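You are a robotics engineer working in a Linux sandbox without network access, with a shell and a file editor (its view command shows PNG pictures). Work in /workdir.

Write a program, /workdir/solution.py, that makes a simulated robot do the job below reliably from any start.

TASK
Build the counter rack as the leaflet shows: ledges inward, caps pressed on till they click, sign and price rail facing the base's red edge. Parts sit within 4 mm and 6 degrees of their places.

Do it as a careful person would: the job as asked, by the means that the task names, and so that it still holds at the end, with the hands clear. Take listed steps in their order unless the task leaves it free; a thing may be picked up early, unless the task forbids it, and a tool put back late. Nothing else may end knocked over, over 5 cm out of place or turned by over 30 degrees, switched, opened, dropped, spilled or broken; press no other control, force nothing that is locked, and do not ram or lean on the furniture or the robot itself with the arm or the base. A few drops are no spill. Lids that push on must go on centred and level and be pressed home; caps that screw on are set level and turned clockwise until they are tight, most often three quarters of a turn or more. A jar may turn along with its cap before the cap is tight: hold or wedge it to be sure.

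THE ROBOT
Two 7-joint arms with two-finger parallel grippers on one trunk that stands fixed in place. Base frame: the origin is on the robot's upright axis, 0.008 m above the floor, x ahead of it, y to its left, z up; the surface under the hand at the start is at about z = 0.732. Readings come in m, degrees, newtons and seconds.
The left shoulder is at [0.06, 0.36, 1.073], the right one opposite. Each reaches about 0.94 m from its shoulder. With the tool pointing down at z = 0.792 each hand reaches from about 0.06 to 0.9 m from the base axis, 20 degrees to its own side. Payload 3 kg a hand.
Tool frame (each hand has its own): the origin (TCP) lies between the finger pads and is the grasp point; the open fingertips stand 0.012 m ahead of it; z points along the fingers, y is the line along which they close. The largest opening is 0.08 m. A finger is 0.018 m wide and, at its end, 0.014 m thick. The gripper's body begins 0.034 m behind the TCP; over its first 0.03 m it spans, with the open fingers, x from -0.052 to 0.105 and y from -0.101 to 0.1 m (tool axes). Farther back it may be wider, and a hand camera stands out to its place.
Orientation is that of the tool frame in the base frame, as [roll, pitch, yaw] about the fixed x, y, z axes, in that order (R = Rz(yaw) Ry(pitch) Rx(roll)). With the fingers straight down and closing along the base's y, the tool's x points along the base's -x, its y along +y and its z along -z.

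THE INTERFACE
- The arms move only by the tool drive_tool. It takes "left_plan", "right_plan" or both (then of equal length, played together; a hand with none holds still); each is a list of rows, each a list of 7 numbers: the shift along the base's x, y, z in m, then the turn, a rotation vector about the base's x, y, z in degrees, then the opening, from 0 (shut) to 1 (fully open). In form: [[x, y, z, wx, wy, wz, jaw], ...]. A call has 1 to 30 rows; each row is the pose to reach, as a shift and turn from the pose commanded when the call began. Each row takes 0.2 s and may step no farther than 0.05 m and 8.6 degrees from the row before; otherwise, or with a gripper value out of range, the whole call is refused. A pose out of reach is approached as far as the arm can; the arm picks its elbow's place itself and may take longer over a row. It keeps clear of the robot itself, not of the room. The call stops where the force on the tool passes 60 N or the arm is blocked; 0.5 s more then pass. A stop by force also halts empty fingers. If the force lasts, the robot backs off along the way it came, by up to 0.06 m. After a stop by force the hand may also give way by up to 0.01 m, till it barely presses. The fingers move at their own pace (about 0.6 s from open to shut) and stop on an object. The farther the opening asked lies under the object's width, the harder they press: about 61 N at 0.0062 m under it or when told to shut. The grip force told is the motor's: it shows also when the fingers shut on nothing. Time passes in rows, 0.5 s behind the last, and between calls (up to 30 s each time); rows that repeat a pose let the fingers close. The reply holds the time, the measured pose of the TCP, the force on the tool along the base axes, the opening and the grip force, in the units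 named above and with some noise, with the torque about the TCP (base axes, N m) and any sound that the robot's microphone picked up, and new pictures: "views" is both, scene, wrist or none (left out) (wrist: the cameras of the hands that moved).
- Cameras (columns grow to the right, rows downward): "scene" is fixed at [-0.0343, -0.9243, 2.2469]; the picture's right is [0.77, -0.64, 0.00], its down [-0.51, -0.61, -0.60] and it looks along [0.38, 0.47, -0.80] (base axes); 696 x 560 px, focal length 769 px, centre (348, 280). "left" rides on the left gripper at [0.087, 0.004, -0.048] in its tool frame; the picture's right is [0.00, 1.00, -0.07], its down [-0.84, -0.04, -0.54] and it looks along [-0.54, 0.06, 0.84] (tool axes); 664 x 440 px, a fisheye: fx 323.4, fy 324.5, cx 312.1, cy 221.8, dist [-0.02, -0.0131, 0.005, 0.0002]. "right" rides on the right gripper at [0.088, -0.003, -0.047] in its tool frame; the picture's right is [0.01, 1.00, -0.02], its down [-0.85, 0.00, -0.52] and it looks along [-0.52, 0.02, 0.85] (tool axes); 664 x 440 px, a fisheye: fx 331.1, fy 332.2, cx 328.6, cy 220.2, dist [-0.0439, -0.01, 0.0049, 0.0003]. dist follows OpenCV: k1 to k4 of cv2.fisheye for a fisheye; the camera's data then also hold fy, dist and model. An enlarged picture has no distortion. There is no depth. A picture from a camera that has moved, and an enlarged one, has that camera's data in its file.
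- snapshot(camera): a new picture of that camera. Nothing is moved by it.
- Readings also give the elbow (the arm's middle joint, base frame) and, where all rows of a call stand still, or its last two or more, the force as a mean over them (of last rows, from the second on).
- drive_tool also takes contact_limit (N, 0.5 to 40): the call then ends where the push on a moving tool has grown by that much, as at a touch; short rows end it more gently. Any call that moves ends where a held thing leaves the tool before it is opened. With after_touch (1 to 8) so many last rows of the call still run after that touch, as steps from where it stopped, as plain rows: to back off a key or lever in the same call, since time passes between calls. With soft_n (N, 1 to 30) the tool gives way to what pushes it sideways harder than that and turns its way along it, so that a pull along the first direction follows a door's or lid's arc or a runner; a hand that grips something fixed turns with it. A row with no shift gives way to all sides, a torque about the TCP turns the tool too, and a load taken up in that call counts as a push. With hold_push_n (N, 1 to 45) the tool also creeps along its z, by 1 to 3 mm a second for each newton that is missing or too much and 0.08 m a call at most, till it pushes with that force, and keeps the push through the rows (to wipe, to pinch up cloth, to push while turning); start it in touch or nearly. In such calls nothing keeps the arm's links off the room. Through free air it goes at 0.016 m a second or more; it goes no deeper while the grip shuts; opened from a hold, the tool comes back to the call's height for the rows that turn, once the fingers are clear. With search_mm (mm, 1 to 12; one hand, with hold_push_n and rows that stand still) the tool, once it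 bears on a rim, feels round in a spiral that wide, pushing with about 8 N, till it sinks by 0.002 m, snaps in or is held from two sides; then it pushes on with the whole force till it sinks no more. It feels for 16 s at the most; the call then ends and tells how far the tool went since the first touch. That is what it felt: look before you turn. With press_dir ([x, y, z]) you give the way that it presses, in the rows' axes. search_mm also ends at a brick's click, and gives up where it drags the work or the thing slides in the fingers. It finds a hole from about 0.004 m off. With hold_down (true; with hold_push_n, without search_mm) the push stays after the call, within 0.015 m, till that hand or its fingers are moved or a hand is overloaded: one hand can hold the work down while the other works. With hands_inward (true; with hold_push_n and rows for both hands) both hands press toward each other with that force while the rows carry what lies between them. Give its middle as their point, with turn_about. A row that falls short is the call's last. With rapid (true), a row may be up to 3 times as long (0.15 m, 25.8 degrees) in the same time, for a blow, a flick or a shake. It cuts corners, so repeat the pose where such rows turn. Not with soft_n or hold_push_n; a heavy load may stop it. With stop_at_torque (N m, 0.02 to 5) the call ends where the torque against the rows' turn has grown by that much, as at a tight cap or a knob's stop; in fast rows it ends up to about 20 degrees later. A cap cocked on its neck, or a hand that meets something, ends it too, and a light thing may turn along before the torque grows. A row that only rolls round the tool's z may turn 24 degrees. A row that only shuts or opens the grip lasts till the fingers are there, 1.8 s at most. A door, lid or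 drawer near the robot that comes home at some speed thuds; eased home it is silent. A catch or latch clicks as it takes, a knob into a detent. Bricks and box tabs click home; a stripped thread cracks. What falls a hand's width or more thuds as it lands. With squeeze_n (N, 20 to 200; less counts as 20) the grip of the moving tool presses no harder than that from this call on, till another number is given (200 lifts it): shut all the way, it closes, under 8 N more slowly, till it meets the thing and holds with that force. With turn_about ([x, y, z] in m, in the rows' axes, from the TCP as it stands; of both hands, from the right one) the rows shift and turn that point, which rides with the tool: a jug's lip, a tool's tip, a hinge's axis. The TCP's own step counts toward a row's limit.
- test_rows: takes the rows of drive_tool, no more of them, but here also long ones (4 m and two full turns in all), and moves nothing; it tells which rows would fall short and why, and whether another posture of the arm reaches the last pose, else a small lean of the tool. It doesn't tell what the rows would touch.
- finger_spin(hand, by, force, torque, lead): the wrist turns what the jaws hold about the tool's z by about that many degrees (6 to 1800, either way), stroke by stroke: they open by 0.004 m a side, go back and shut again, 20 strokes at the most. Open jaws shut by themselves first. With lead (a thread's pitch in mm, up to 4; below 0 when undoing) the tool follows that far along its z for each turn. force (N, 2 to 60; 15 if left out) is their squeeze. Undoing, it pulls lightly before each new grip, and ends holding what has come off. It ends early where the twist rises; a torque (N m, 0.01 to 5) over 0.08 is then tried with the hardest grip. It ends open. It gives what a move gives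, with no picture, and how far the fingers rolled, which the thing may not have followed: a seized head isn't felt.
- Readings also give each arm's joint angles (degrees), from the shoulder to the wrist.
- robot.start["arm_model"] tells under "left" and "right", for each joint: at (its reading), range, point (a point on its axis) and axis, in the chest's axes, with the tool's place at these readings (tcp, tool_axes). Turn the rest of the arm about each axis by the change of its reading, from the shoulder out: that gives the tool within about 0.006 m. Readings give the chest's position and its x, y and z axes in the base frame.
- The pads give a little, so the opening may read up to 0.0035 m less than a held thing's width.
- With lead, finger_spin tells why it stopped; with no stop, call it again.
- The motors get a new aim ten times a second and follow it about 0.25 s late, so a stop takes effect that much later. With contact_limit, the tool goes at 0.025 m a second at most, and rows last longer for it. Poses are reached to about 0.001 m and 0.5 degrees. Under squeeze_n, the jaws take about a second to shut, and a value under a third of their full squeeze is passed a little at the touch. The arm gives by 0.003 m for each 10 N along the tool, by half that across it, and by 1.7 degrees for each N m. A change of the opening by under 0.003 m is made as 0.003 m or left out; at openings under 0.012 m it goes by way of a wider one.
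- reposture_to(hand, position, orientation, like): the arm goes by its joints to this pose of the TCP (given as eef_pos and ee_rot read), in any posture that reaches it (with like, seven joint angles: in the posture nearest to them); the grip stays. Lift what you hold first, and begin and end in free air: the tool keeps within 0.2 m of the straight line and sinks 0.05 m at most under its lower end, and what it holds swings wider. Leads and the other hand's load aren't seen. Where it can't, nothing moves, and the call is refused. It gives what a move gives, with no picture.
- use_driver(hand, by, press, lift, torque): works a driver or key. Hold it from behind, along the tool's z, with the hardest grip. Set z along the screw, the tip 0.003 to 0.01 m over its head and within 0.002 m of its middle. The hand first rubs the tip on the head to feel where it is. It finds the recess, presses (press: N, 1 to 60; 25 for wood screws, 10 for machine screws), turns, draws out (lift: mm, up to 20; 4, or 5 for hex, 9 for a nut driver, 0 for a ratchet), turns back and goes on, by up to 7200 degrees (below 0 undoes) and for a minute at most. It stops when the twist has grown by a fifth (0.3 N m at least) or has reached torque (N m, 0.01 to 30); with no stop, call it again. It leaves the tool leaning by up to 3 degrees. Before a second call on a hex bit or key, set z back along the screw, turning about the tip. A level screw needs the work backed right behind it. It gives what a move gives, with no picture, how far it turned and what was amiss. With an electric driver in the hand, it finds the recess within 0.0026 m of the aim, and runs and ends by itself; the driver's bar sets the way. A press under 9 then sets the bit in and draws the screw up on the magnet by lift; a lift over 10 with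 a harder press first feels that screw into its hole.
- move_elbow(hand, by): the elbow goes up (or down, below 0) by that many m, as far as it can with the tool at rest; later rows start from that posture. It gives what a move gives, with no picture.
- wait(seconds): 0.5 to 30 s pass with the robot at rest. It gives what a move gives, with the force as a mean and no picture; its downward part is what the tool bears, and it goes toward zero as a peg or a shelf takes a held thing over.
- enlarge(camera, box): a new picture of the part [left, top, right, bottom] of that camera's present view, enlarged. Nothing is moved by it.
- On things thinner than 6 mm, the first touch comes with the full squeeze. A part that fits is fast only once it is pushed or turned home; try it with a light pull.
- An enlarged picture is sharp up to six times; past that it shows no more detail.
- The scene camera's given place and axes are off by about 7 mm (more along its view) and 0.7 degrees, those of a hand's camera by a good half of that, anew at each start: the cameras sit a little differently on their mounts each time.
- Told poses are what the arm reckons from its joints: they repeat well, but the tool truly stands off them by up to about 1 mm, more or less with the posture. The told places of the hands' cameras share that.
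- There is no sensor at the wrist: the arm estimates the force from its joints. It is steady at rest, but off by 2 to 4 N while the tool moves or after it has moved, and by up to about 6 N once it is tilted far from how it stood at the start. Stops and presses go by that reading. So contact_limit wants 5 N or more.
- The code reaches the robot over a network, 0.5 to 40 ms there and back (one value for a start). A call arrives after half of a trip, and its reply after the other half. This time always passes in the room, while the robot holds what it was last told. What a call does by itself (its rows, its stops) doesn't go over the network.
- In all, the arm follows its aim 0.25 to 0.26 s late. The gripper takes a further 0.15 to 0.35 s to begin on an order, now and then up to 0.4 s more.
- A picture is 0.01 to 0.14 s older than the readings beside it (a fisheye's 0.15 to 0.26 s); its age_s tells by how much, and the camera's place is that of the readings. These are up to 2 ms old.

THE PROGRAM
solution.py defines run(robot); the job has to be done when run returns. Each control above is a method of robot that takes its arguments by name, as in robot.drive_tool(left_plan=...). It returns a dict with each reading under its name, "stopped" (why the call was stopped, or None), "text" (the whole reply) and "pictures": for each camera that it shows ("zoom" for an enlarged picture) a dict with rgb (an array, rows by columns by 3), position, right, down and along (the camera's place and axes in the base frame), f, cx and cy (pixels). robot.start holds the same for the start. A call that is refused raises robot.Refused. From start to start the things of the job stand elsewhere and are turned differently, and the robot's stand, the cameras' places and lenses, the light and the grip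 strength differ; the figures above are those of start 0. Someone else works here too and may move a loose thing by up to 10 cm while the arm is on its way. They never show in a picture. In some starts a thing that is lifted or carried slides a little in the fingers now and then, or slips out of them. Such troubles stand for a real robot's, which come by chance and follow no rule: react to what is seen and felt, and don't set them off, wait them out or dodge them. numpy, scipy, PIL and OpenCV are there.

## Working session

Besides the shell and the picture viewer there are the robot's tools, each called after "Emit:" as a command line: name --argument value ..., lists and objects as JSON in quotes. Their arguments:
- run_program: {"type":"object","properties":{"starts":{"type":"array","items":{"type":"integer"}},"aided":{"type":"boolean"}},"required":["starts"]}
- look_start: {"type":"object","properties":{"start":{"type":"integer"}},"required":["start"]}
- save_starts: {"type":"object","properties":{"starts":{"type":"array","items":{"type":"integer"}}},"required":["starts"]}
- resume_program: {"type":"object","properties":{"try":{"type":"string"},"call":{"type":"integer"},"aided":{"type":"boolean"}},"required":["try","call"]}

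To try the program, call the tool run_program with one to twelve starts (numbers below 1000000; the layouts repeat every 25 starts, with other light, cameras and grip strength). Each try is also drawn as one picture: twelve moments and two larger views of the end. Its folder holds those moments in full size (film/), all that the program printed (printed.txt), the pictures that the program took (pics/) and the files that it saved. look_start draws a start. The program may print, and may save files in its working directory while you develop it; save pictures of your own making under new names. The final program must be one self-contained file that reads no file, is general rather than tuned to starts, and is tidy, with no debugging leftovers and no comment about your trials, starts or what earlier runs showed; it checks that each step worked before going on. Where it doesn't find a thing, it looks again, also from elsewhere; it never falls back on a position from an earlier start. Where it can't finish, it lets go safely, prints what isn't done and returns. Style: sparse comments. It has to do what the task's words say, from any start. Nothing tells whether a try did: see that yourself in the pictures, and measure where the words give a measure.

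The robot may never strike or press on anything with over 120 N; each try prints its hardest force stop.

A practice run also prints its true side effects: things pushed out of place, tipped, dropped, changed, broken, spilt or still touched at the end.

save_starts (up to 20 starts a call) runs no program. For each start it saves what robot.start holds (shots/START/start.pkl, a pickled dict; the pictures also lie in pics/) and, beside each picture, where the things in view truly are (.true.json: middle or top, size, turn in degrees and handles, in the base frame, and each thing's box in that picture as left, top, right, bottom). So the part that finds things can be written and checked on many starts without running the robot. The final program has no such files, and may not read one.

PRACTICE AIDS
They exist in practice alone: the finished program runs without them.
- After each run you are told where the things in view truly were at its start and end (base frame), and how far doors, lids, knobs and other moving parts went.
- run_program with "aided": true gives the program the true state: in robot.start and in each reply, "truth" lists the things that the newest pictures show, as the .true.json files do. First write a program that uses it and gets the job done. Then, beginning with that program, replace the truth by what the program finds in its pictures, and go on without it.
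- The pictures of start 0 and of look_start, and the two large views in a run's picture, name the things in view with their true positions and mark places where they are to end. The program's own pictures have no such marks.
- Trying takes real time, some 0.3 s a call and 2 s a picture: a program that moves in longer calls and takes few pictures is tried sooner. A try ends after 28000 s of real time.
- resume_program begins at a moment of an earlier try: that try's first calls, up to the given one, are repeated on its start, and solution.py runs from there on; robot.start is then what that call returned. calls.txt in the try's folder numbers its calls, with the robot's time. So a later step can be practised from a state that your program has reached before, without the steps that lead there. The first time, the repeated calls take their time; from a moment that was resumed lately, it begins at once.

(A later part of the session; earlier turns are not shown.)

```bash
cd /workdir && cat src/h_handle.py src/j_job.py
```

```text
# ---------------------------------------------------------------- handling

class Fitter(Cell):
    """Takes, passes, sets down and mounts parts."""

    def source(self, arm, thing, grasps=None, parts=()):
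        return Station(self.room(parts=parts), arm, grasps or grasps_for(thing.kind, self.scale),
                       [raised(thing.pose, 0.04), thing.pose], squared=False)

    def targets(self, arm, grasps, seats, leeway=0.0):
        room = self.room()
        return [(Station(room, arm, grasps, seat.way(symmetry), leeway=leeway), seat, symmetry)
                for seat in seats for symmetry in seat.kind.symmetries]

    def seize(self, arm, thing, grasp):
        """Shuts the fingers on the thing, after a last look at it."""
        expected = thing.pose
        self.travel(arm, raised(thing.pose, 0.04) @ grasp.tool)
        if not self.confirm([self.glance(arm, thing.corners)], thing):
            thing.lost = True
            raise Trouble(f"a {thing.kind.name} is not where it was")
        if apart(thing.pose, expected)[1] > 10:
            raise Trouble(f"a {thing.kind.name} stands another way round")
        tool = thing.pose @ grasp.tool
        arm.jaw = opening(grasp.width, self.room().finger_gap(raised(tool, 2 * MM), opening(grasp.width, True)) > 2.9 * MM)
        arm.go(raised(tool, 0.024))
        arm.trim(0.7 * MM)
        if arm.reaches(tool, 5 * MM):
            arm.set_jaw(0.0)
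            print('   width %.1f %.1f'%(arm.width*1e3,grasp.width*1e3))
            if max(MM, 0.6 * grasp.width - 3 * MM) < arm.width < grasp.width + 4.5 * MM:
                return
            arm.set_jaw(opening(max(grasp.width, arm.width)))
        thing.lost = True
        arm.go(raised(arm.aim, 0.04))
        raise Trouble(f"the fingers missed a {thing.kind.name}")

    def take(self, arm, thing, grasp):
        self.seize(arm, thing, grasp)
        lying = tilt_of(thing.pose) > 20
        thing.origin = thing.pose
        arm.take_hold(thing, grasp)
        arm.go(raised(arm.aim, 0.035), step=8 * MM)
        if lying:
            self.check_grip(arm, [self.glance(arm, thing.corners)], rolled=True)

    def check_grip(self, arm, views, rolled=False):
        """Measures how the thing sits between the fingers."""
        thing, tool, others = arm.held, arm.pose, self.besides(arm.held)
        play = 0.4 * len(views) ** 2
        worth, best = best_fit(views, [thing.moved(thing.pose)], (play, 0.25, play, 0.25, play, 0.25), others, 2.5 * MM, tool)
        each=[support([view], [best], others) for view in views]
        if min(each) < 0.8:
            guesses = [thing.moved(tool @ shift(x * MM, 0, z * MM) @ turn(EY, pitch) @ arm.grip)
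                       for x, z, pitch in itertools.product((-6, 0, 6), (0, 5), range(-15, 16, 5))]
            if rolled:
                guesses += [thing.turned(thing.kind.length, roll) for roll in range(-60, 61, 15)]
            play = 3 if rolled else 0.25
            slid_worth, slid = best_fit(views, guesses, (4, play, 4, 2 * play, 4, play), others, 4 * MM, tool)
            print('   slid?',round(slid_worth,2))
            if slid_worth > worth + 0.1:
                worth, best = slid_worth, slid
        D=inv(tool)@best.pose@inv(arm.grip);print('   grip %.2f'%worth,np.array(each),D[:3,3]*1e3,np.degrees(rotvec(D[:3,:3])))
        if worth > CLEAR:
            arm.grip, thing.pose = inv(tool) @ best.pose, best.pose

    def bring(self, arm, seat, symmetry, k):
        return seat.way(symmetry)[k] @ inv(arm.grip)

    def line_up(self, arm):
        """Measures the rack and the held thing against each other."""
        near, far = self.watch(arm, np.vstack([self.rack.corners, arm.held.corners]))
        before=self.rack.base.pose;aim=far.pose
        worth = self.rack.track([near], self.things, 2.5 * MM)
        self.rack.register(far, self.things)
        print('   track %.2f %.2f'%(worth,support([far],self.rack.things[:5],self.things)),(self.rack.base.pose-before)[:2,3]*1e3,round(apart(self.rack.base.pose,before)[1],2),round(apart(aim,far.pose)[1],2))
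        if max(worth, support([far], self.rack.things[:5], self.things)) < CLEAR:
            raise Trouble("the rack has moved")
        self.rack.take_up_play([near, far], self.things)
        self.check_grip(arm, [near, far])

    def insert(self, arm, seat, symmetry, passed):
        """Brings the held thing along the seat's way, lining it up before each narrow place."""
        for k in range(len(seat.steps) - 1):
            if k == 0 or seat.steps[k][0] == seat.steps[k - 1][0]:
                self.line_up(arm)
                if not best_grasp(Station(self.room(), arm, [arm.hold], seat.way(symmetry), leeway=1.5 * MM))[1]:
                    raise Trouble(f"the {seat.name} has shifted in the fingers")
                arm.go(self.bring(arm, seat, symmetry, k))
                arm.trim()
            passed.append(self.bring(arm, seat, symmetry, k))
            goal = self.bring(arm, seat, symmetry, k + 1)
            arrived = arm.reaches(goal) or print('   touch',arm.force,(arm.pose-goal)[:3,3]*1e3) or arm.reaches(goal)
            D=inv(seat.way(symmetry)[k+1])@arm.held.pose;print('   leg',k,D[:3,3]*1e3,np.degrees(rotvec(D[:3,:3])),arm.force)
            if not arrived:
                raise Trouble(f"the {seat.name} does not go in")

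    def press_home(self, arm):
        """Presses down, harder and harder, till a click is heard."""
        top = arm.aim
        while not arm.heard_click and arm.force[2] < 48 and (top - arm.pose)[2, 3] < 5 * MM and apart(top, arm.aim)[0] < 0.04:
            if arm.drive([raised(arm.aim, -2.5 * MM)]):
                break
        print('   pressed',arm.heard_click,arm.force,(top-arm.pose)[2,3]*1e3)
        arm.go(top, step=6 * MM)
        return arm.heard_click

    def press_with_tips(self, arm, cap):
        tool = pose(arm.aim[:3, :3], cap.frame(z=16)[:3, 3]) @ shift(z=-12 * MM)
        arm.set_jaw(0.0)
        arm.go(raised(tool, 0.012))
        arm.reaches(tool, 2 * MM)
        self.press_home(arm)
        arm.go(raised(tool, 0.04))
        arm.open_wide()

    def mount(self, arm, seat, symmetry):
        thing, passed = arm.held, []
        self.travel(arm, self.bring(arm, seat, symmetry, 0))
        arm.heard = ""
        try:
            self.insert(arm, seat, symmetry, passed)
            if thing.kind is CAP:
                self.press_home(arm)
            arm.let_go()
        finally:
            arm.go(*passed[::-1], step=0.012)
        seat.thing, thing.pose = thing, seat.place() @ symmetry
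        if thing.kind is CAP and not arm.heard_click:
            self.press_with_tips(arm, thing)
        near, far = self.watch(arm, self.rack.corners)
        self.rack.register(far, self.things)
        if not self.check_seat([near, far], seat) and not self.check_seat(self.check_rack(3), seat):
            seat.thing, thing.lost = None, True
            raise Trouble(f"the {seat.name} does not sit right")

    def meeting_spots(self):
        """Points in the air over the bench for passing things, each with a cost."""
        base, spots = self.rack.base, []
        for x, y, z in itertools.product((0.56, 0.64), (-0.24, -0.12, 0, 0.12, 0.24), (0.2, 0.33)):
            spot = np.array([x, y, self.bench.level + z])
            over_rack = np.all(np.abs(base.local(spot)[:2]) < (0.14, 0.19))
            if self.bench.margin(spot) > 0.05 and (z > 0.3 or not over_rack):
                spots.append((spot, over_rack + z))
        return spots

    def plan_passing(self, giver, hold, seats):
        """Cost, the other hand's grasp and where they can meet; a grasp that can mount the thing comes first."""
        taker = self.other(giver)
        grasps = [grasp for grasp in grasps_for(seats[0].kind, self.scale) if np.allclose(grasp.tool, inv(grasp.grip))]
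        meeting = Meeting(self.meeting_spots(), giver, hold, taker, grasps)
        cost, grasp = min((best_grasp(target, meeting) for target, _, _ in self.targets(taker, grasps, seats)), key=first)
        if not grasp:
            cost, grasp = best_grasp(meeting)
            cost += 10
        return cost, grasp, meeting

    def pass_over(self, giver, seats):
        taker, thing, room = self.other(giver), giver.held, self.room()
        _, grasp, meeting = self.plan_passing(giver, giver.hold, seats)
        for _, place in meeting.ranked(grasp) if grasp else []:
            tools = place @ inv(giver.grip), place @ grasp.tool
            if (room.arm_gap(giver, tools[0]) >= AMPLE and room.arm_gap(taker, tools[1]) >= AMPLE
                    and Room(giver.limbs(tools[0])).hand_gap(taker, tools[1]) >= AMPLE
                    and Room(taker.limbs(tools[1])).hand_gap(giver, tools[0]) >= AMPLE):
                break
        else:
            raise Trouble(f"the hands can't pass a {thing.kind.name}")
        print('pass',place[:3,3],tools[0][:3,2],tools[1][:3,2],grasp.tool[:3,3]*1e3)
        self.park(taker)
        self.follow(giver, tools[0])
        taker.jaw = opening(grasp.width, True)
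        self.follow(taker, tools[1] @ shift(z=-0.05))
        self.check_grip(giver, self.look_together(giver, thing.corners), rolled=True)
        tool = thing.pose @ grasp.tool
        taker.go(tool @ shift(z=-0.03))
        taker.trim()
        if taker.reaches(tool):
            taker.set_jaw(0.0)
        print('   width %.1f %.1f'%(taker.width*1e3,grasp.width*1e3),taker.force)
        leaver = taker
        if not taker.jaw and abs(taker.width - grasp.width) < 3 * MM:
            taker.take_hold(thing, grasp)
            leaver = giver
        leaver.let_go()
        leaver.go(leaver.aim @ shift(z=-0.05), step=0.012)
        self.park(leaver)
        if leaver is taker:
            raise Trouble(f"the other hand missed the {thing.kind.name}")

    def free_places(self, thing, attitude, keep_clear=(), clearance=0.021):
        """Poses for the thing on bare bench, those close to other things and to the thing itself first."""
        chart = Chart(*IN_REACH, 2 * MM)
        free = np.ones(chart.shape, np.uint8)
        for points in [*keep_clear, *(other.corners for other in self.besides(thing))]:
            cv2.fillConvexPoly(free, cv2.convexHull(np.int32(chart.pixel(points).round())), 0)
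        space = ndimage.distance_transform_edt(np.pad(free, 1))[1:-1, 1:-1] * chart.step
        space = np.float32(np.minimum(space, self.bench.margin(chart.xy)))
        spots, places = chart.xy[::4, ::4][space[::4, ::4] > clearance], []
        for yaw in range(0, 360, 15):
            T = turn(EZ, yaw) @ pose(attitude)
            outline = thing.moved(T).world(np.vstack([thing.kind.skin[::25], thing.kind.corners]))
            gaps = sample(space, chart.pixel(spots[:, None] + outline[:, :2]))
            cost = 6 * gaps.mean(1) + np.linalg.norm(spots - thing.pose[:2, 3], axis=1) + 3e-4 * apart(T, thing.pose)[1]
            places += [(cost[k], shift(*spots[k], self.bench.level - outline[:, 2].min()) @ T)
                       for k in np.flatnonzero(gaps.min(1) > clearance)]
        return [place for _, place in sorted(places, key=first)]

    def set_down(self, arm, place):
        thing = arm.held
        self.travel(arm, raised(place, 0.04) @ inv(arm.grip))
        self.check_grip(arm, [self.glance(arm, thing.corners)])
        arm.reaches(raised(place, 6 * MM) @ inv(arm.grip), 5 * MM)
        arm.reaches(raised(place, -0.5 * MM) @ inv(arm.grip), 2 * MM)
        arm.let_go()
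        arm.go(raised(arm.aim, 0.04), step=0.012)
        thing.pose = place
        if not self.confirm([self.glance(arm, thing.corners)], thing):
            thing.lost = True
            raise Trouble(f"a {thing.kind.name} did not stay as it was set down")


# ---------------------------------------------------------------- the job

def footprint(points):
    return cv2.convexHull(np.float32(points[:, :2] / MM))


def cross(a, b):
    return cv2.intersectConvexConvex(a, b)[0] > 0


class Job(Fitter):
    def __init__(self, robot):
        super().__init__(robot)
        self.site = None

    def put_aside(self, thing, keep_clear, obstacles=()):
        """Moves a thing to bare bench from where the same hand can take it again."""
        room = self.room(thing, parts=obstacles)
        grasps = grasps_for(thing.kind, self.scale) if tilt_of(thing.pose) < 20 else lying_grasps(thing)
        attitude = max(thing.kind.resting_poses(), key=lambda T: T[2, :3] @ thing.pose[2, :3])[:3, :3]
        places = self.free_places(thing, attitude, keep_clear)
        for arm in self.arms[::1 if thing.kind in (BOARD, RAIL, SIGN) else -1]:
            _, grasp = best_grasp(self.source(arm, thing, grasps))
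            for reach, place in itertools.product((0.7, 0.77), places if grasp else []):
                if np.linalg.norm(place[:2, 3] - arm.shoulder[:2]) < reach:
                    if best_grasp(Station(room, arm, [grasp], [raised(place, 0.04), place]))[0] < grasp.cost + 3:
                        print('aside',thing.kind.name,arm.hand,thing.pose[:2,3],place[:2,3])
                        self.take(arm, thing, grasp)
                        return self.set_down(arm, place)
        raise Trouble(f"there is no room to put a {thing.kind.name} aside")

    def remoteness(self, centre):
        """What it costs the hands to build the rack there."""
        return sum((max(0, np.linalg.norm((centre - arm.shoulder)[:2]) - easy) / 0.02) ** 2
                   for arm, easy in zip(self.arms, (0.72, 0.685)))

    def plan_site(self):
        """Where to slide the base so that both hands reach it: its poses on the way and the ground it covers."""
        base, best = self.rack.base, (np.inf,)
        outline = base.world(box(0.103, 0.148, 0.0))
        others = [(thing.kind, footprint(thing.corners)) for thing in self.besides(*self.rack.things)]
        for x, y, bent in itertools.product(np.arange(0.56, 0.75, 0.005), np.arange(-0.12, 0.15, 0.005), (0, 1)):
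            move = np.append((x, y) - base.pose[:2, 3], 0)
            cost = self.remoteness(base.pose[:3, 3] + move) + np.linalg.norm(move) + 2 * abs(move[1]) + 0.1 * bent
            if cost < best[0] and self.bench.margin(outline + move).min() > 0:
                moves = [0 * move, move * (1, 1 - bent, 1), move]
                ground = [np.vstack([base.corners + a, outline + b]) for a, b in zip(moves, moves[1:])]
                cost += sum({LONG: 1, SHORT: 1, CAP: 0.7, BOARD: 3}.get(kind, np.inf) for kind, hull in others
                            if any(cross(hull, footprint(points)) for points in ground))
                if cost < best[0]:
                    best = cost, [pose(at=m) @ base.pose for m in moves], ground
        if best[0] == np.inf:
            raise Trouble("the base can't be brought within reach")
        return best[1:]

    def slide_base(self, way):
        base, room = self.rack.base, self.room(*self.rack.things)
        for arm in self.arms:
            grasps = [grasp for grasp in grasps_for(BASE, self.scale) if arm.side * base.pose[1, :3] @ grasp.tool[:3, 3] > 0]
            _, grasp = best_grasp(self.source(arm, base, grasps), Station(room, arm, grasps, way))
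            if grasp:
                self.seize(arm, base, grasp)
        stops = [raised(way[0], 4 * MM), *(raised(T, 4 * MM) for T in way[1:]), way[-1]]
        moves = filled_in([way[0], *stops], 7 * MM) @ inv(way[0])
        holders = [arm for arm in self.arms if not arm.jaw]
        base.lost = True
        if not holders or drive_arms(self.robot, {arm: moves @ arm.aim for arm in holders}):
            raise Trouble("the base does not slide")
        base.lost = False
        for thing in self.rack.things:
            thing.pose = moves[-1] @ thing.pose
        for arm in holders:
            arm.let_go()
            arm.go(raised(arm.aim, 0.04))
            arm.lookout = None
        self.check_rack()

    def prepare_site(self):
        """Clears the base's way and the space round it, and slides it within reach of both hands."""
        base = self.rack.base
        way, ground = self.plan_site()
        built = finished_rack(base.moved(way[-1])).things[:-2]
        print('base',base.pose[:2,3],[T[:2,3] for T in way[1:]],round(self.remoteness(way[-1][:3,3]),1))
        in_way = [thing for thing in self.loose if any(cross(footprint(thing.corners), footprint(k)) for k in ground)
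                  or self.shut_in(thing, built)]
        for thing in sorted(in_way, key=lambda thing: (-thing.radius, thing.centre[1])):
            self.put_aside(thing, [*ground, built[0].world(box(0.11, 0.17, 0.0))], built)
        self.slide_base(way)
        if apart(base.pose, way[-1])[0] < 0.012:
            self.site = base.pose

    def shut_in(self, thing, built):
        """Whether the rack would stand too close to the thing to take it."""
        if np.linalg.norm(thing.centre - built[0].centre) > 0.35:
            return False
        arm, grasps = self.nearer_arm(thing.centre), grasps_for(thing.kind, self.scale)
        costs = [best_grasp(Station(self.room(self.rack.base, parts=parts), arm, grasps,
                                    [raised(thing.pose, 0.04), thing.pose], squared=False))[0] for parts in ([], built)]
        return costs[1] > costs[0] + 1.2

    def choose(self, seats):
        """The next part to take, and how: arm, thing, grasp and the seats that it is meant for."""
        things, plans = [thing for thing in self.loose if thing.kind is seats[0].kind], {}
        if not things:
            raise Trouble(f"there is no {seats[0].kind.name} in sight")
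        for arm in self.arms:
            sources = [self.source(arm, thing) for thing in things]
            for target, seat, _ in self.targets(arm, sources[0].grasps, seats):
                for i, source in enumerate(sources):
                    cost, grasp = best_grasp(target, source)
                    if cost < plans.get((i, seats.index(seat)), [np.inf])[0]:
                        plans[i, seats.index(seat)] = cost, arm, things[i], grasp, [seat]
        costs = [[plans.get((i, j), [99])[0] for j in range(len(seats))] for i in range(len(things))]
        print('   costs',np.round(costs,1).tolist())
        chosen = [plans[pair] for pair in zip(*linear_sum_assignment(costs)) if pair in plans and plans[pair][0] < 9]
        if chosen:
            return min(chosen, key=lambda plan: np.linalg.norm(plan[2].centre - plan[1].shoulder))[1:]
        plans = [plan for arm in self.arms for thing in things for plan in self.indirect_plans(arm, thing, seats)]
        if not plans:
            raise Trouble(f"no hand can take a {seats[0].kind.name}")
        return *min(plans, key=first)[1:], seats

    def indirect_plans(self, arm, thing, seats):
        """Ways to take a thing that has to change its grip before it can be mounted."""
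        cost, grasp = best_grasp(self.source(arm, thing))
        if grasp and tilt_of(thing.pose) < 50:
            yield cost, arm, thing, grasp
        elif grasps := lying_grasps(thing):
            source = self.source(arm, thing, grasps)
            costs = [(grasp.cost + source.effort[k] + source.crowding(k), grasp)
                     for k, grasp in enumerate(grasps) if source.effort[k] < np.inf]
            for cost, grasp in sorted(costs, key=first)[:40]:
                if cost < np.inf:
                    yield cost + min(self.plan_passing(arm, grasp, seats)[0], 30), arm, thing, grasp

    def change_grip(self, arm, seats):
        """Stands the held thing on the bench to take it anew, or else passes it to the other hand."""
        thing, room = arm.held, self.room()
        if any(best_grasp(target)[0] < 7 for target, _, _ in self.targets(arm, grasps_for(thing.kind, self.scale), seats)):
            for clearance in (0.06, 0.03, 0.021) if arm.grip[2, 2] < -0.6 else ():
                for place in self.free_places(thing, np.eye(3), [self.rack.base.world(box(0.19, 0.23, 0.0))], clearance):
                    if (np.linalg.norm(place[:2, 3] - arm.shoulder[:2]) < 0.68
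                            and best_grasp(Station(room, arm, [arm.hold], [raised(place, 0.04), place]))[1]):
                        print('regrasp',place[:2,3])
                        return self.set_down(arm, place)
        self.pass_over(arm, seats)

    def advance(self, seats):
        """Takes the next part, if none is held, and mounts it or changes the grip on it."""
        arm, meant = next((arm for arm in self.arms if arm.held), None), seats
        if not arm:
            arm, thing, grasp, meant = self.choose(seats)
            print(meant[0].name,arm.hand,thing.pose[:2,3],grasp.tool[:3,3]*1e3,grasp.tool[:3,2])
            self.take(arm, thing, grasp)
        cost, seat, symmetry = min(((best_grasp(target)[0], seat, symmetry) for target, seat, symmetry
                                    in self.targets(arm, [arm.hold], meant, 1.2 * MM)), key=first)
        if cost < np.inf:
            self.mount(arm, seat, symmetry)
        else:
            self.change_grip(arm, seats)

    def recover(self):
        for arm in self.arms:
            if not arm.held and not arm.jaw:
                arm.let_go()
        if self.lost:
            self.search()
        elif self.site is not None:
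            self.check_rack()

    def build(self):
        self.survey()
        setbacks = 0
        while seats := self.rack.open_seats():
            try:
                self.advance(seats) if self.site is not None else self.prepare_site()
            except Trouble as trouble:
                print('TROUBLE', trouble)
                setbacks += 1
                if setbacks > 8:
                    raise
                self.recover()
        views=self.check_rack(4)
        for seat in self.rack.seats: self.check_seat(views,seat)
        for arm in self.arms:
            self.park(arm)


def run(robot):
    Job(robot).build()
```

```bash
cd /workdir && cat dev/debug.py dev/dry.py dev/lib.py dev/ed.py dev/t.py dev/s.sh dev/tr.py; ls; ls runs* 2>/dev/null | head -50
```

```text
# ---- debug harness
import pickle,time,traceback
np.set_printoptions(precision=2,suppress=True,linewidth=170)
_run=run;LOG=[];VIEWS=[];JOB=[];CALLS=[0]
_init=Job.__init__
def _i(self,robot): _init(self,robot);JOB.append(self)
Job.__init__=_i
_look=Arm.look
def _l(self,*a,**k):
    v=_look(self,*a,**k);j=JOB[0]
    if len(LOG)==20:
        for e,w in zip(LOG,VIEWS): e['view'].update(pose=w.pose,eye=w.eye);w.cache={}
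    d=dict(v.__dict__,cache={},blockers=[],rgb=cv2.imencode('.jpg',v.rgb,[cv2.IMWRITE_JPEG_QUALITY,97,cv2.IMWRITE_JPEG_SAMPLING_FACTOR,cv2.IMWRITE_JPEG_SAMPLING_FACTOR_444])[1])
    VIEWS.append(v) if len(VIEWS)<20 else 0
    LOG.append(dict(view=d,arms=[(a.pose,a.width) for a in j.arms],call=CALLS[0],by=[f.name for f in traceback.extract_stack()[-6:-1]],held=j.things.index(self.held) if self.held else None,grip=self.grip,
        things=[(t.kind.name,t.pose,t.scale,len(t.kind.skin)) for t in j.things]))
    return v
Arm.look=_l
class Spy:
    def __init__(self,robot): self._r=robot;self.start=robot.start;self.Refused=robot.Refused;self.f=open('trace.txt','w');self.truth=[];self.h='left'
    def __getattr__(self,name):
        def call(**k):
            r=getattr(self._r,name)(**k);CALLS[0]+=1
            h=self.h=k['hand'] if 'hand' in k else 'left' if 'left_plan' in k else 'right' if 'right_plan' in k else self.h
            extra=[l for l in r['text'].split('\n') if not l.startswith(('left_','right_','left joints','right joints','time_s','chest'))]
            if name!='enlarge': print(CALLS[0],name,r.get('time_s'),traceback.extract_stack()[-3].name,h,r.get(h+'_eef_pos'),r.get(h+'_contact_force'),r.get(h+'_gripper_width'),' '.join(extra)[:300],file=self.f)
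            if 'heard' in r['text']: print('  HEARD',re.findall('heard.*',r['text']))
            if 'leant' in r['text']: print('  LEANT',re.findall('.*leant.*',r['text']))
            if r.get('truth'): self.truth.append((CALLS[0],r['truth']))
            return r
        return call
_print=print
def print(*a,**k):
    if 'file' in k: _print(*a,**k)
    else: _print('[%d/%d]'%(CALLS[0],len(LOG)),*a,**k)
def run(robot):
    spy=Spy(robot);t0=time.time();c0=time.process_time()
    try: _run(spy)
    except Exception: print(traceback.format_exc()[-1500:])
    pickle.dump(dict(log=LOG,truth=spy.truth),open('log.pkl','wb'));spy.f.close()
    _print('\n'*3000,'\nreal %.0f cpu %.0f mem %d'%(time.time()-t0,time.process_time()-c0,__import__('resource').getrusage(0).ru_maxrss/1024))
# kinematic dry run of the planner: python3 dev/dry.py 0 26 2 ...
exec(open('dev/lib.py').read())
import builtins,os
QUIET=('   width','   leg','   pressed')+(() if os.environ.get('V') else ('   costs',))
OUT=[]
def print(*a):
    if not str(a[0]).startswith(QUIET): OUT.append(' '.join(map(str,a)))
def drive_arms(robot,plans,**o):
    for a,p in plans.items():
        if len(p):
            q=[a.aim,*p];assert max(apart(A,B)[0] for A,B in zip(q,q[1:]))<.05 and max(apart(A,B)[1] for A,B in zip(q,q[1:]))<8.6
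            a.aim=a.told=p[-1];ROWS[0]+=len(p)*.2+.5
        a.width=a.jaw or WIDTH[0]
    return None
ROWS=[0];WIDTH=[0]
Arm.rest_for=lambda s,*a:None
Arm.look=lambda s,*a:type('V',(),{})()
Arm.heard_click=True
Arm.swing=Arm.go
Cell.look_together=lambda s,a,p:[0,0]
Cell.confirm=lambda *a:True
Cell.check_seat=lambda *a:True
Rack.track=lambda *a:1
Rack.register=Rack.take_up_play=Fitter.check_grip=lambda *a,**k:None
Fitter.line_up=lambda s,a:s.watch(a,None)
_seize=Fitter.seize
def seize(s,a,t,g): WIDTH[0]=g.width;_seize(s,a,t,g)
Fitter.seize=seize
_pp=Fitter.plan_passing
def pp(*a):
    r=_pp(*a)
    if r[1]: WIDTH[0]=r[1].width
    return r
Fitter.plan_passing=pp
def setup(s):
    f=f'data/{s}_lay.pkl'
    if not os.path.exists(f):
        V,z,_,_=data(s);T=things_of(s);base=T[0];stock=T+find_leaflet(V,base);P=[t for t in T if t.kind is POST]
        stock.append(Thing(POST_STAND,upright(*np.mean([p.pose[:2,3] for p in P],0),z,yaw_of(P[0].pose)),base.scale))
        stock+=[Thing(POST_CUP if t.kind is POST else SIGN_STAND,t.pose,base.scale) for t in T if t.kind in(POST,RAIL,SIGN)]
        pickle.dump(([(t.kind.name,t.pose,t.scale,len(t.kind.skin)) for t in stock],z,find_bench(V,z,T[1:]).sides),open(f,'wb'))
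    L,z,sides=pickle.load(open(f,'rb'));j=Job(Fake());j.stock=[Thing(kind_of(n,k),T,c) for n,T,c,k in L]
    j.bench=Bench(z,sides);j.scale=j.stock[0].scale;j.rack=Rack(j.stock[0]);j.survey=lambda:None
    return j
def plan_pic(j):
    ch=Chart((.35,-.9),(1.05,.7),2.5*MM);im=np.uint8(np.dstack([(j.bench.margin(ch.xy)>0)*90+130]*3))
    col={'red':(70,70,70),'pale':(255,255,255),'blue':(200,50,0),'orange':(0,120,255),'brown':(40,110,150),'black':(0,0,0),'green':(0,160,0),'yellow':(0,220,220),None:(170,170,170)}
    for t in sorted(j.things,key=lambda t:(t.kind.tint is not None,t.centre[2])): cv2.fillConvexPoly(im,cv2.convexHull(np.int32(ch.pixel(t.corners).round())),col[t.kind.tint])
    return im[::-1,::-1]
if __name__=='__main__' and sys.argv[0].endswith('dry.py'):
  for s in sys.argv[1:]:
    j=setup(s);OUT.clear();ROWS[0]=0;t0=time.time();a=plan_pic(j)
    try:
        try: j.prepare_site()
        finally: cv2.imwrite(f'pics/dry{s}.png',np.hstack([a,plan_pic(j)]))
        if not os.environ.get('SITE'):
            while seats:=j.rack.open_seats():
                j.advance(seats);assert len(OUT)<120
    except Trouble as e: OUT.append('TROUBLE %s'%e)
    keep=[o for o in OUT if os.environ.get('V') or o.startswith(('base','TROU','pass','regr','sign'))]
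    builtins.print('==',s,'cpu %.0f moves %.0f'%(time.time()-t0,ROWS[0]),'aside',[o.split()[1]+('L' if 'left' in o else '') for o in OUT if o.startswith('aside')],*keep,sep='\n' if os.environ.get('V') else ' ',flush=True)
import sys,pickle,time,glob
for f in sorted(glob.glob('src/*.py')): exec(compile(open(f).read(),f,'exec'))
np.set_printoptions(precision=2,suppress=True,linewidth=170)
_m=open('dev/meas.py').read()
exec(_m[_m.index('def overlay'):_m.index('def measure')]+_m[_m.index('def data'):])
ALLK=[BASE,POST,LONG,SHORT,BOARD,CAP,RAIL,SIGN,LEAFLET,POST_STAND,POST_CUP,SIGN_STAND]
def kind_of(n,k): return min([K for K in ALLK if K.name==n],key=lambda K:abs(len(K.skin)-k))
class Log:
    def __init__(s,run):
        D=pickle.load(open(f'runs/{run}/log.pkl','rb'));s.L=D['log'];s.truth=dict(D['truth'])
    def view(s,i):
        v=View.__new__(View);v.__dict__=dict(s.L[i]['view'],cache={});v.rgb=cv2.imdecode(v.rgb,1);return v
    def things(s,i): return [Thing(kind_of(n,k),T,c) for n,T,c,k in s.L[i]['things']]
class Fake:
    Refused=RuntimeError
    def __init__(s,n=0): s.start=pickle.load(open(f'shots/{n}/start.pkl','rb'))
def sub(f,a,b,n=1):
    f=f if '/' in f else 'src/'+f
    s=open(f).read(); assert s.count(a)>=1,(f,a); assert n==0 or s.count(a)==n,(f,a,s.count(a)); open(f,'w').write(s.replace(a,b))
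def cut(f,a,b,new):
    f=f if '/' in f else 'src/'+f
    s=open(f).read(); i=s.index(a); j=s.index(b,i) if b else len(s); open(f,'w').write(s[:i]+new+s[j:])
exec(open('dev/dry.py').read())
import builtins;P=builtins.print
for s in sys.argv[1:]:
    j=setup(s);V,z,_,_=data(s);pal=Palette(V,j.things,j.bench);out=[]
    for K in (BASE,POST,LONG,SHORT,BOARD,CAP,RAIL,SIGN):
        t=[t for t in j.things if t.kind is K][0];known=j.besides(t);W=best_views(V,t,known,5);t0=time.time()
        h=Haze(pal,Chart(t.centre-.25,t.centre+.3,3*MM),W,K,known);w,f=hunt(h,W,K,j.scale,known)
        out.append('%s %.2f %.0f/%.0f'%(K.name[:5],w,1e3*np.linalg.norm(f.centre-t.centre),min(apart(f.pose@S,t.pose)[1] for S in K.symmetries)))
    P(s,*out,'%.1fs'%(time.time()-t0),sep=' | ',flush=True)
# summary of a run: sh dev/s.sh 016
for d in runs/$1_start*; do echo "== $d seated $(grep -c seated $d/printed.txt)"; grep -E "TROUBLE|touch|HEARD|pressed|LEANT|found|Error|Trouble:|DROP|pass|regrasp|^real" $d/printed.txt | cut -c1-140 | head -${2:-20}; done
import pickle,sys,numpy as np
D=pickle.load(open(f'runs/{sys.argv[1]}/log.pkl','rb'))
print(len(D['truth']), D['truth'][0][1][:1])
last=None
for c,t in D['truth']:
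    m=[(np.round(x.get('centre'),3).tolist()) for x in t if sys.argv[2] in x['name']]
    if m and m!=last: print(c,m); last=m
data
dev
mk.sh
mont.py
pics
runs
shots
solution.py
src
start0
002_start1
006_start1
008_start0
009_start10
009_start11
009_start2
009_start26
009_start3
009_start4
009_start5
009_start6
009_start7
009_start8
009_start9
010_start0
011_start0
013_start0
014_start0
014_start26
014_start4
014_start9
015_start0
016_start0
016_start10
016_start26
016_start9
```

View /workdir/start0/pics/000_scene.png

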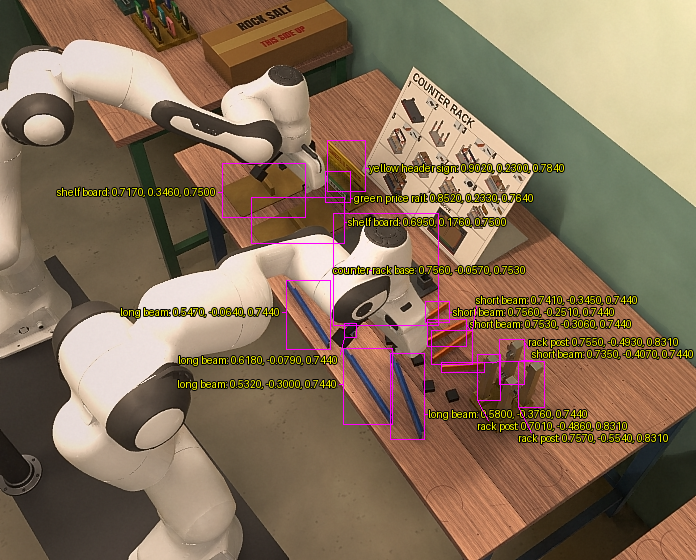

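```bash
cd /workdir && ls runs/016_start26 runs/016_start26/film; tail -n +1 runs/016_start26/printed.txt | grep -v '^$' | tail -60 | cut -c1-170; sed -n 1,70p dev/meas.py
```

```text
runs/016_start26:
calls.txt
film
film.png
log.pkl
pics
printed.txt
solution.py
trace.txt

runs/016_start26/film:
00_0s.png
01_36s.png
02_86s.png
03_161s.png
04_228s.png
05_348s.png
06_484s.png
07_751s.png
08_879s.png
09_1029s.png
10_1268s.png
11_1477s.png
[917/179]    grip 0.89 [0.89 0.81] [-0.14  0.02  0.31] [-0.01  0.11  0.01]
[920/179]    leg 1 [-0.11  0.02  0.86] [-0.04 -0.06  0.12] [-0.4  1.   4.2]
[923/179]   HEARD ['heard: snap']
[923/179]    pressed True [-1.1  0.6 12.4] 0.44025092012511813
[929/181]    seated cap 2 0.94 [-0.33  0.11  0.06] [-0.24  0.14  0.  ]
[929/181]    costs [[3.7]]
[929/181] sign left [0.94 0.37] [-70.8    1.93  67.97] [ 0.33 -0.28 -0.9 ]
[938/182]    confirm sign 0.92 [-0.33  0.04] 0.14
[942/182]    width 2.9 3.9
[954/184]    track 0.83 0.82 [0.11 0.32] 0.05 0.04
[954/184]    grip 0.91 [0.88 0.92] [-0.65 -0.31 -1.24] [-0.14 -0.33  0.08]
[956/184]    leg 0 [-0.13  0.45  0.79] [ 0.19 -0.17  0.16] [ 1.5 -0.1  0.3]
[959/186]    track 0.88 0.81 [0.32 0.34] 0.05 0.03
[959/186]    grip 0.92 [0.89 0.92] [ 0.16  0.47 -0.43] [-0.1   0.16  0.04]
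[964/186]    leg 1 [0.29 0.6  1.6 ] [ 0.02 -0.31  0.12] [ 0.9 -0.9  3.1]
[969/188]    seated sign 0.93 [0.06 0.15 1.14] [ 3.6   0.07 -0.34]
[982/191]    rack 0.86 [-0.21 -0.27] 0.03
[982/191]    seated sign 0.95 [0.1  0.6  0.67] [ 3.76 -0.09 -0.29]
[982/191] TROUBLE the sign does not sit right
[991/194]    confirm sign 0.35 [ 0.38 -0.16] 0.58
[991/194] rejected sign 0.49 [0.95 0.12]
[991/194] rejected sign 0.0 [ 1.01 -0.13]
[991/194] found sign [0.79 0.26 0.78] 0.0
[991/194]    costs [[1.4]]
[991/194] sign left [0.79 0.26] [-38.7    0.    61.38] [-0.34  0.   -0.94]
[996/195]    confirm sign 0.33 [-0.76 -0.14] 0.62
[996/195] TROUBLE a sign is not where it was
[1006/198]    confirm sign 0.38 [ 1.23 -0.35] 1.33
[1074/218] Traceback (most recent call last):
  File "solution.py", line 2058, in build
    self.advance(seats) if self.site is not None else self.prepare_site()
    ~~~~~~~~~~~~^^^^^^^
  File "solution.py", line 2036, in advance
    self.take(arm, thing, grasp)
    ~~~~~~~~~^^^^^^^^^^^^^^^^^^^
  File "solution.py", line 1699, in take
    self.seize(arm, thing, grasp)
    ~~~~~~~~~~^^^^^^^^^^^^^^^^^^^
  File "solution.py", line 1681, in seize
    raise Trouble(f"a {thing.kind.name} is not where it was")
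<run_path>.Trouble: a sign is not where it was
During handling of the above exception, another exception occurred:
Traceback (most recent call last):
  File "solution.py", line 2112, in run
    try: _run(spy)
         ~~~~^^^^^
  File "solution.py", line 2072, in run
    Job(robot).build()
    ~~~~~~~~~~~~~~~~^^
  File "solution.py", line 2064, in build
    self.recover()
    ~~~~~~~~~~~~^^
  File "solution.py", line 2049, in recover
    self.search()
    ~~~~~~~~~~~^^
  File "solution.py", line 1637, in search
    raise RuntimeError(f"a {thing.kind.name} is lost")
RuntimeError: a sign is lost
 
real 1250 cpu 95 mem 454
import sys,pickle,time
for f in ('a_core','b_fit','c_find'): exec(open(f'src/{f}.py').read())
np.set_printoptions(precision=2,suppress=True,linewidth=170)

def load(run,M,sel=lambda p:True):
    L=pickle.load(open(f'runs/{run}/log.pkl','rb')); out=[]
    for p in L:
        if p['zoom'] and sel(p) and p['hand']!='scene':
            h=p['hand'];v=View(p,h,tool=pose(p['poses'][h][1],p['poses'][h][0]));v.correct(M[h]);v.tag=p['tag'];v.hand=h;v.poses={k:pose(q[1],q[0]) for k,q in p['poses'].items()};out.append(v)
    return out
def views_of(path):
    out=[]
    for d in pickle.load(open(path,'rb')):
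        v=View.__new__(View);v.__dict__=d;v.cache={};out.append(v)
    return out
def overlay(view,things,others=(),size=660,crop=True,pts=None):
    ms=[Marks(view,t,[*things,*others],spacing=3) for t in things]
    uv=np.concatenate([m.uv for m in ms]) if pts is None else view.project(pts)
    if crop and len(uv):
        lo,hi=uv.min(0)-12,uv.max(0)+12
    else: lo,hi=np.zeros(2),view.size
    k=size/max(hi-lo)
    im=cv2.warpAffine(view.rgb[...,::-1],np.array([[k,0,-lo[0]*k],[0,k,-lo[1]*k]]),(size,size),flags=cv2.INTER_CUBIC)
    for m in ms:
        for p,o,s in zip((m.uv-lo)*k,m.step,m.step):
            cv2.circle(im,tuple(np.round(p*8).astype(int)),6,(0,255,0) if o else (255,255,0) if s else (255,0,255),-1,cv2.LINE_AA,3)
    return im
def sheet(ims,out='pics/m1.png',cols=3):
    ims=list(ims)
    while len(ims)%cols: ims.append(np.zeros_like(ims[0]))
    cv2.imwrite(out,np.vstack([np.hstack(ims[i:i+cols]) for i in range(0,len(ims),cols)]))
def measure(views,build,dims,poses,free,stages=(4,2,1,.6,.4,.4),dspread=2,fixed=(),tint=None):
    names=[k for k in dims if k not in fixed]; nd=len(names); nf=len(free)
    x=np.zeros(nd+nf*len(poses)+3*len(views))
    spread=np.array([dspread*MM]*nd+[(.01 if k<3 else .1) for k in free]*len(poses)+[.3*MM]*3*len(views))
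    base=[v.pose.copy() for v in views]
    def get(x):
        d=dict(dims)
        for k,v in zip(names,x): d[k]+=v/MM
        Ts=[]
        for i,T in enumerate(poses):
            v=np.zeros(6);v[list(free)]=x[nd+nf*i:nd+nf*(i+1)];Ts.append(T@twist(v))
        for i,v in enumerate(views):
            v.pose=shift(*x[nd+nf*len(poses)+3*i:][:3])@base[i]; v.eye=v.pose[:3,3]
        return d,Ts
    for st in stages:
        d,Ts=get(x); SHAPES['m']=Shape(build(**d),tint); th=[Thing('m',T) for T in Ts]
        pairs=[(i,Marks(v,t,th,5,4*(st<3))) for v in views for i,t in enumerate(th)]; pairs=[(i,m) for i,m in pairs if len(m.uv)]
        sizes=[np.maximum(st*MM*m.view.f[0]/m.depth,1.6) for _,m in pairs]
        marks=[m.search(int(np.median(s)+2)) for (_,m),s in zip(pairs,sizes)]
        E=SHAPES['m'].ends
        def shifts(x):
            d,Ts=get(x);C=np.concatenate(build(**d))*MM
            return np.concatenate([m.shifts(apply(Ts[i],C[E[m.edge,0]]*(1-m.part[:,None])+C[E[m.edge,1]]*m.part[:,None])) for i,m in pairs])
        sp=spread.copy()
        if st>2: sp[:nd]*=.02
        x,cov=settle(marks,shifts,x,sp,[np.concatenate(sizes)*k for k in np.geomspace(.7,.25,8)])
    d,Ts=get(x); SHAPES['m']=Shape(build(**d),tint); th=[Thing('m',T) for T in Ts]
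    print({k:'%.2f'%(d[k]/.979) for i,k in enumerate(names)})
    for t in th: print('  ',t.at*1e3,'yaw %.2f tilt %.2f'%(yaw_of(t.pose),tilt_of(t.pose)),'%.2f %d'%support(views,t,th))
    print('  view shifts',np.abs(x[nd+nf*len(poses):]).max()*1e3)
    return th
def data(s):
    D=pickle.load(open(f'data/{s}.pkl','rb'));V=[]
    for d in D['views']:
        v=View.__new__(View);v.__dict__=d;v.cache={};v.blockers=[];V.append(v)
    return V[:-1],D['z'],D['truth'],V[-1]
STARTS=[0,26,2,3,4,5,6,7,8,9,10,11]
KINDS={k.name:k for k in (BASE,POST,LONG,SHORT,BOARD,CAP,RAIL,SIGN)}
def things_of(s): return [Thing(KINDS[n],T,c) for n,T,c in pickle.load(open(f'data/{s}.pkl','rb'))['things']]
```

View /workdir/runs/016_start26/film.png

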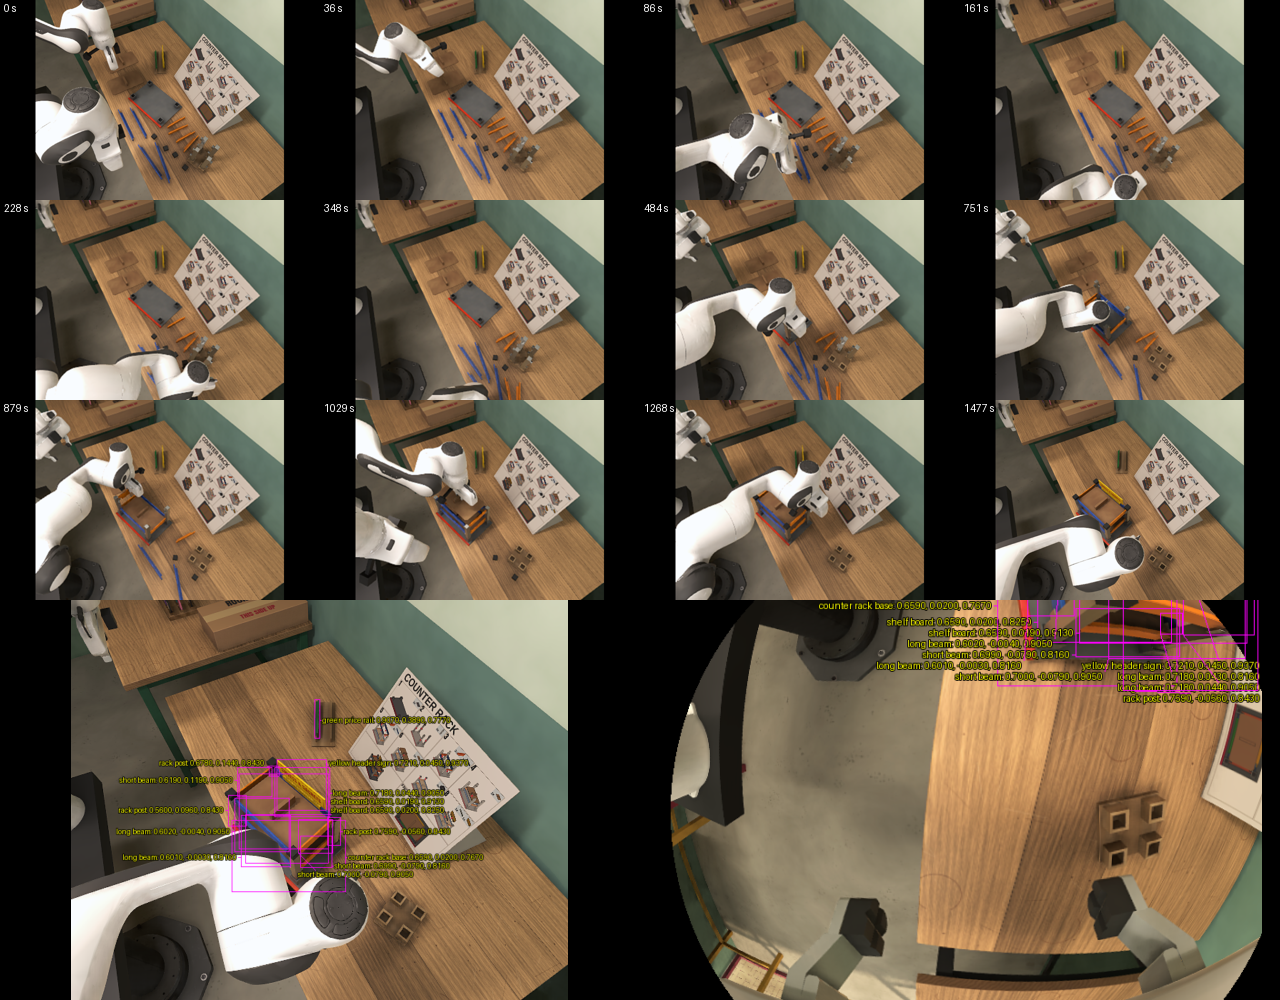

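```bash
cd /workdir && grep -h -B3 -A2 "left the tool" runs/*/trace.txt | cut -c1-260 | head -80
```

```text
213 drive_tool 331.1 drive right [0.7514, -0.558, 0.9364] [0.0, 1.4, 0.7] 0.0304 None 
214 drive_tool 332.6 drive right [0.7513, -0.558, 0.9124] [0.2, -0.9, 1.4] 0.0304 None 
215 drive_tool 333.8 drive right [0.7514, -0.558, 0.9125] [0.2, -1.3, 1.2] 0.0175 None 
216 drive_tool 335.4 drive right [0.7512, -0.558, 0.9472] [1.5, -0.6, -2.3] 0.0 stopped in row 7 (right hand): the held thing left the tool; the commanded pose is now the measured one stopped in row 7 (right hand): the held thing left the tool; the commanded p
217 drive_tool 336.5 drive right [0.7512, -0.558, 0.9472] [1.3, -0.3, -2.1] 0.0129 None 
218 drive_tool 339.8 drive left [0.38, 0.5497, 1.1002] [0.6, 0.1, -1.3] 0.08 None 
--
418 drive_tool 633.4 drive left [0.6931, 0.2255, 0.7688] [-0.5, -0.2, 1.3] 0.0252 None 
419 drive_tool 634.5 drive left [0.693, 0.2256, 0.7689] [-1.1, -0.3, 2.4] 0.0122 None 
420 drive_tool 636.4 drive left [0.6934, 0.2262, 0.8046] [-1.3, -0.7, -1.2] 0.0122 None 
421 drive_tool 638.0 drive left [0.6924, 0.2257, 0.8911] [-1.8, 0.2, -0.8] 0.0 stopped in row 4 (left hand): the held thing left the tool; the commanded pose is now the measured one stopped in row 4 (left hand): the held thing left the tool; the commanded pose
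422 drive_tool 639.1 drive left [0.6927, 0.2257, 0.8914] [-0.2, -1.3, 0.3] 0.013 None 
423 drive_tool 640.9 drive left [0.7045, 0.2804, 1.0098] [-3.1, 0.7, -1.2] 0.013 None 
--
273 drive_tool 403.2 drive right [0.7156, -0.3337, 0.9847] [0.2, -0.8, -2.5] 0.0175 
274 drive_tool 405.3 drive right [0.6714, -0.1705, 0.9798] [-0.4, -0.8, -0.5] 0.0175 
275 move_elbow 406.1 follow right [0.6715, -0.1708, 0.9798] [-0.5, -0.7, -0.6] 0.0175 right hand out of reach, approached as far as the arm can: row 1
276 drive_tool 407.7 drive right [0.6347, -0.0342, 0.976] [-0.8, 0.5, -1.2] 0.0 stopped in row 6 (right hand): the held thing left the tool; the commanded pose is now the measured one
277 drive_tool 408.8 drive right [0.6344, -0.0344, 0.9758] [0.0, -0.7, 0.2] 0.0129 
278 drive_tool 410.9 drive left [0.389, 0.3682, 1.1326] [-1.0, -1.6, -0.4] 0.08 
--
496 drive_tool 757.6 drive left [0.7008, 0.2263, 0.7889] [0.0, -0.2, -0.3] 0.0248 
497 drive_tool 759.2 drive left [0.7011, 0.2259, 0.7659] [-1.0, -0.4, -0.3] 0.0248 
498 drive_tool 760.3 drive left [0.7011, 0.2259, 0.7658] [-1.0, -0.4, -0.6] 0.0112 
499 drive_tool 762.0 drive left [0.7007, 0.2259, 0.8] [0.7, 0.0, -2.6] 0.0 stopped in row 7 (left hand): the held thing left the tool; the commanded pose is now the measured one
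500 drive_tool 763.1 drive left [0.7007, 0.226, 0.7998] [0.8, 0.1, -2.7] 0.0129 
501 drive_tool 765.5 drive left [0.7049, 0.2451, 1.0113] [0.3, -1.9, -2.4] 0.0129 
```

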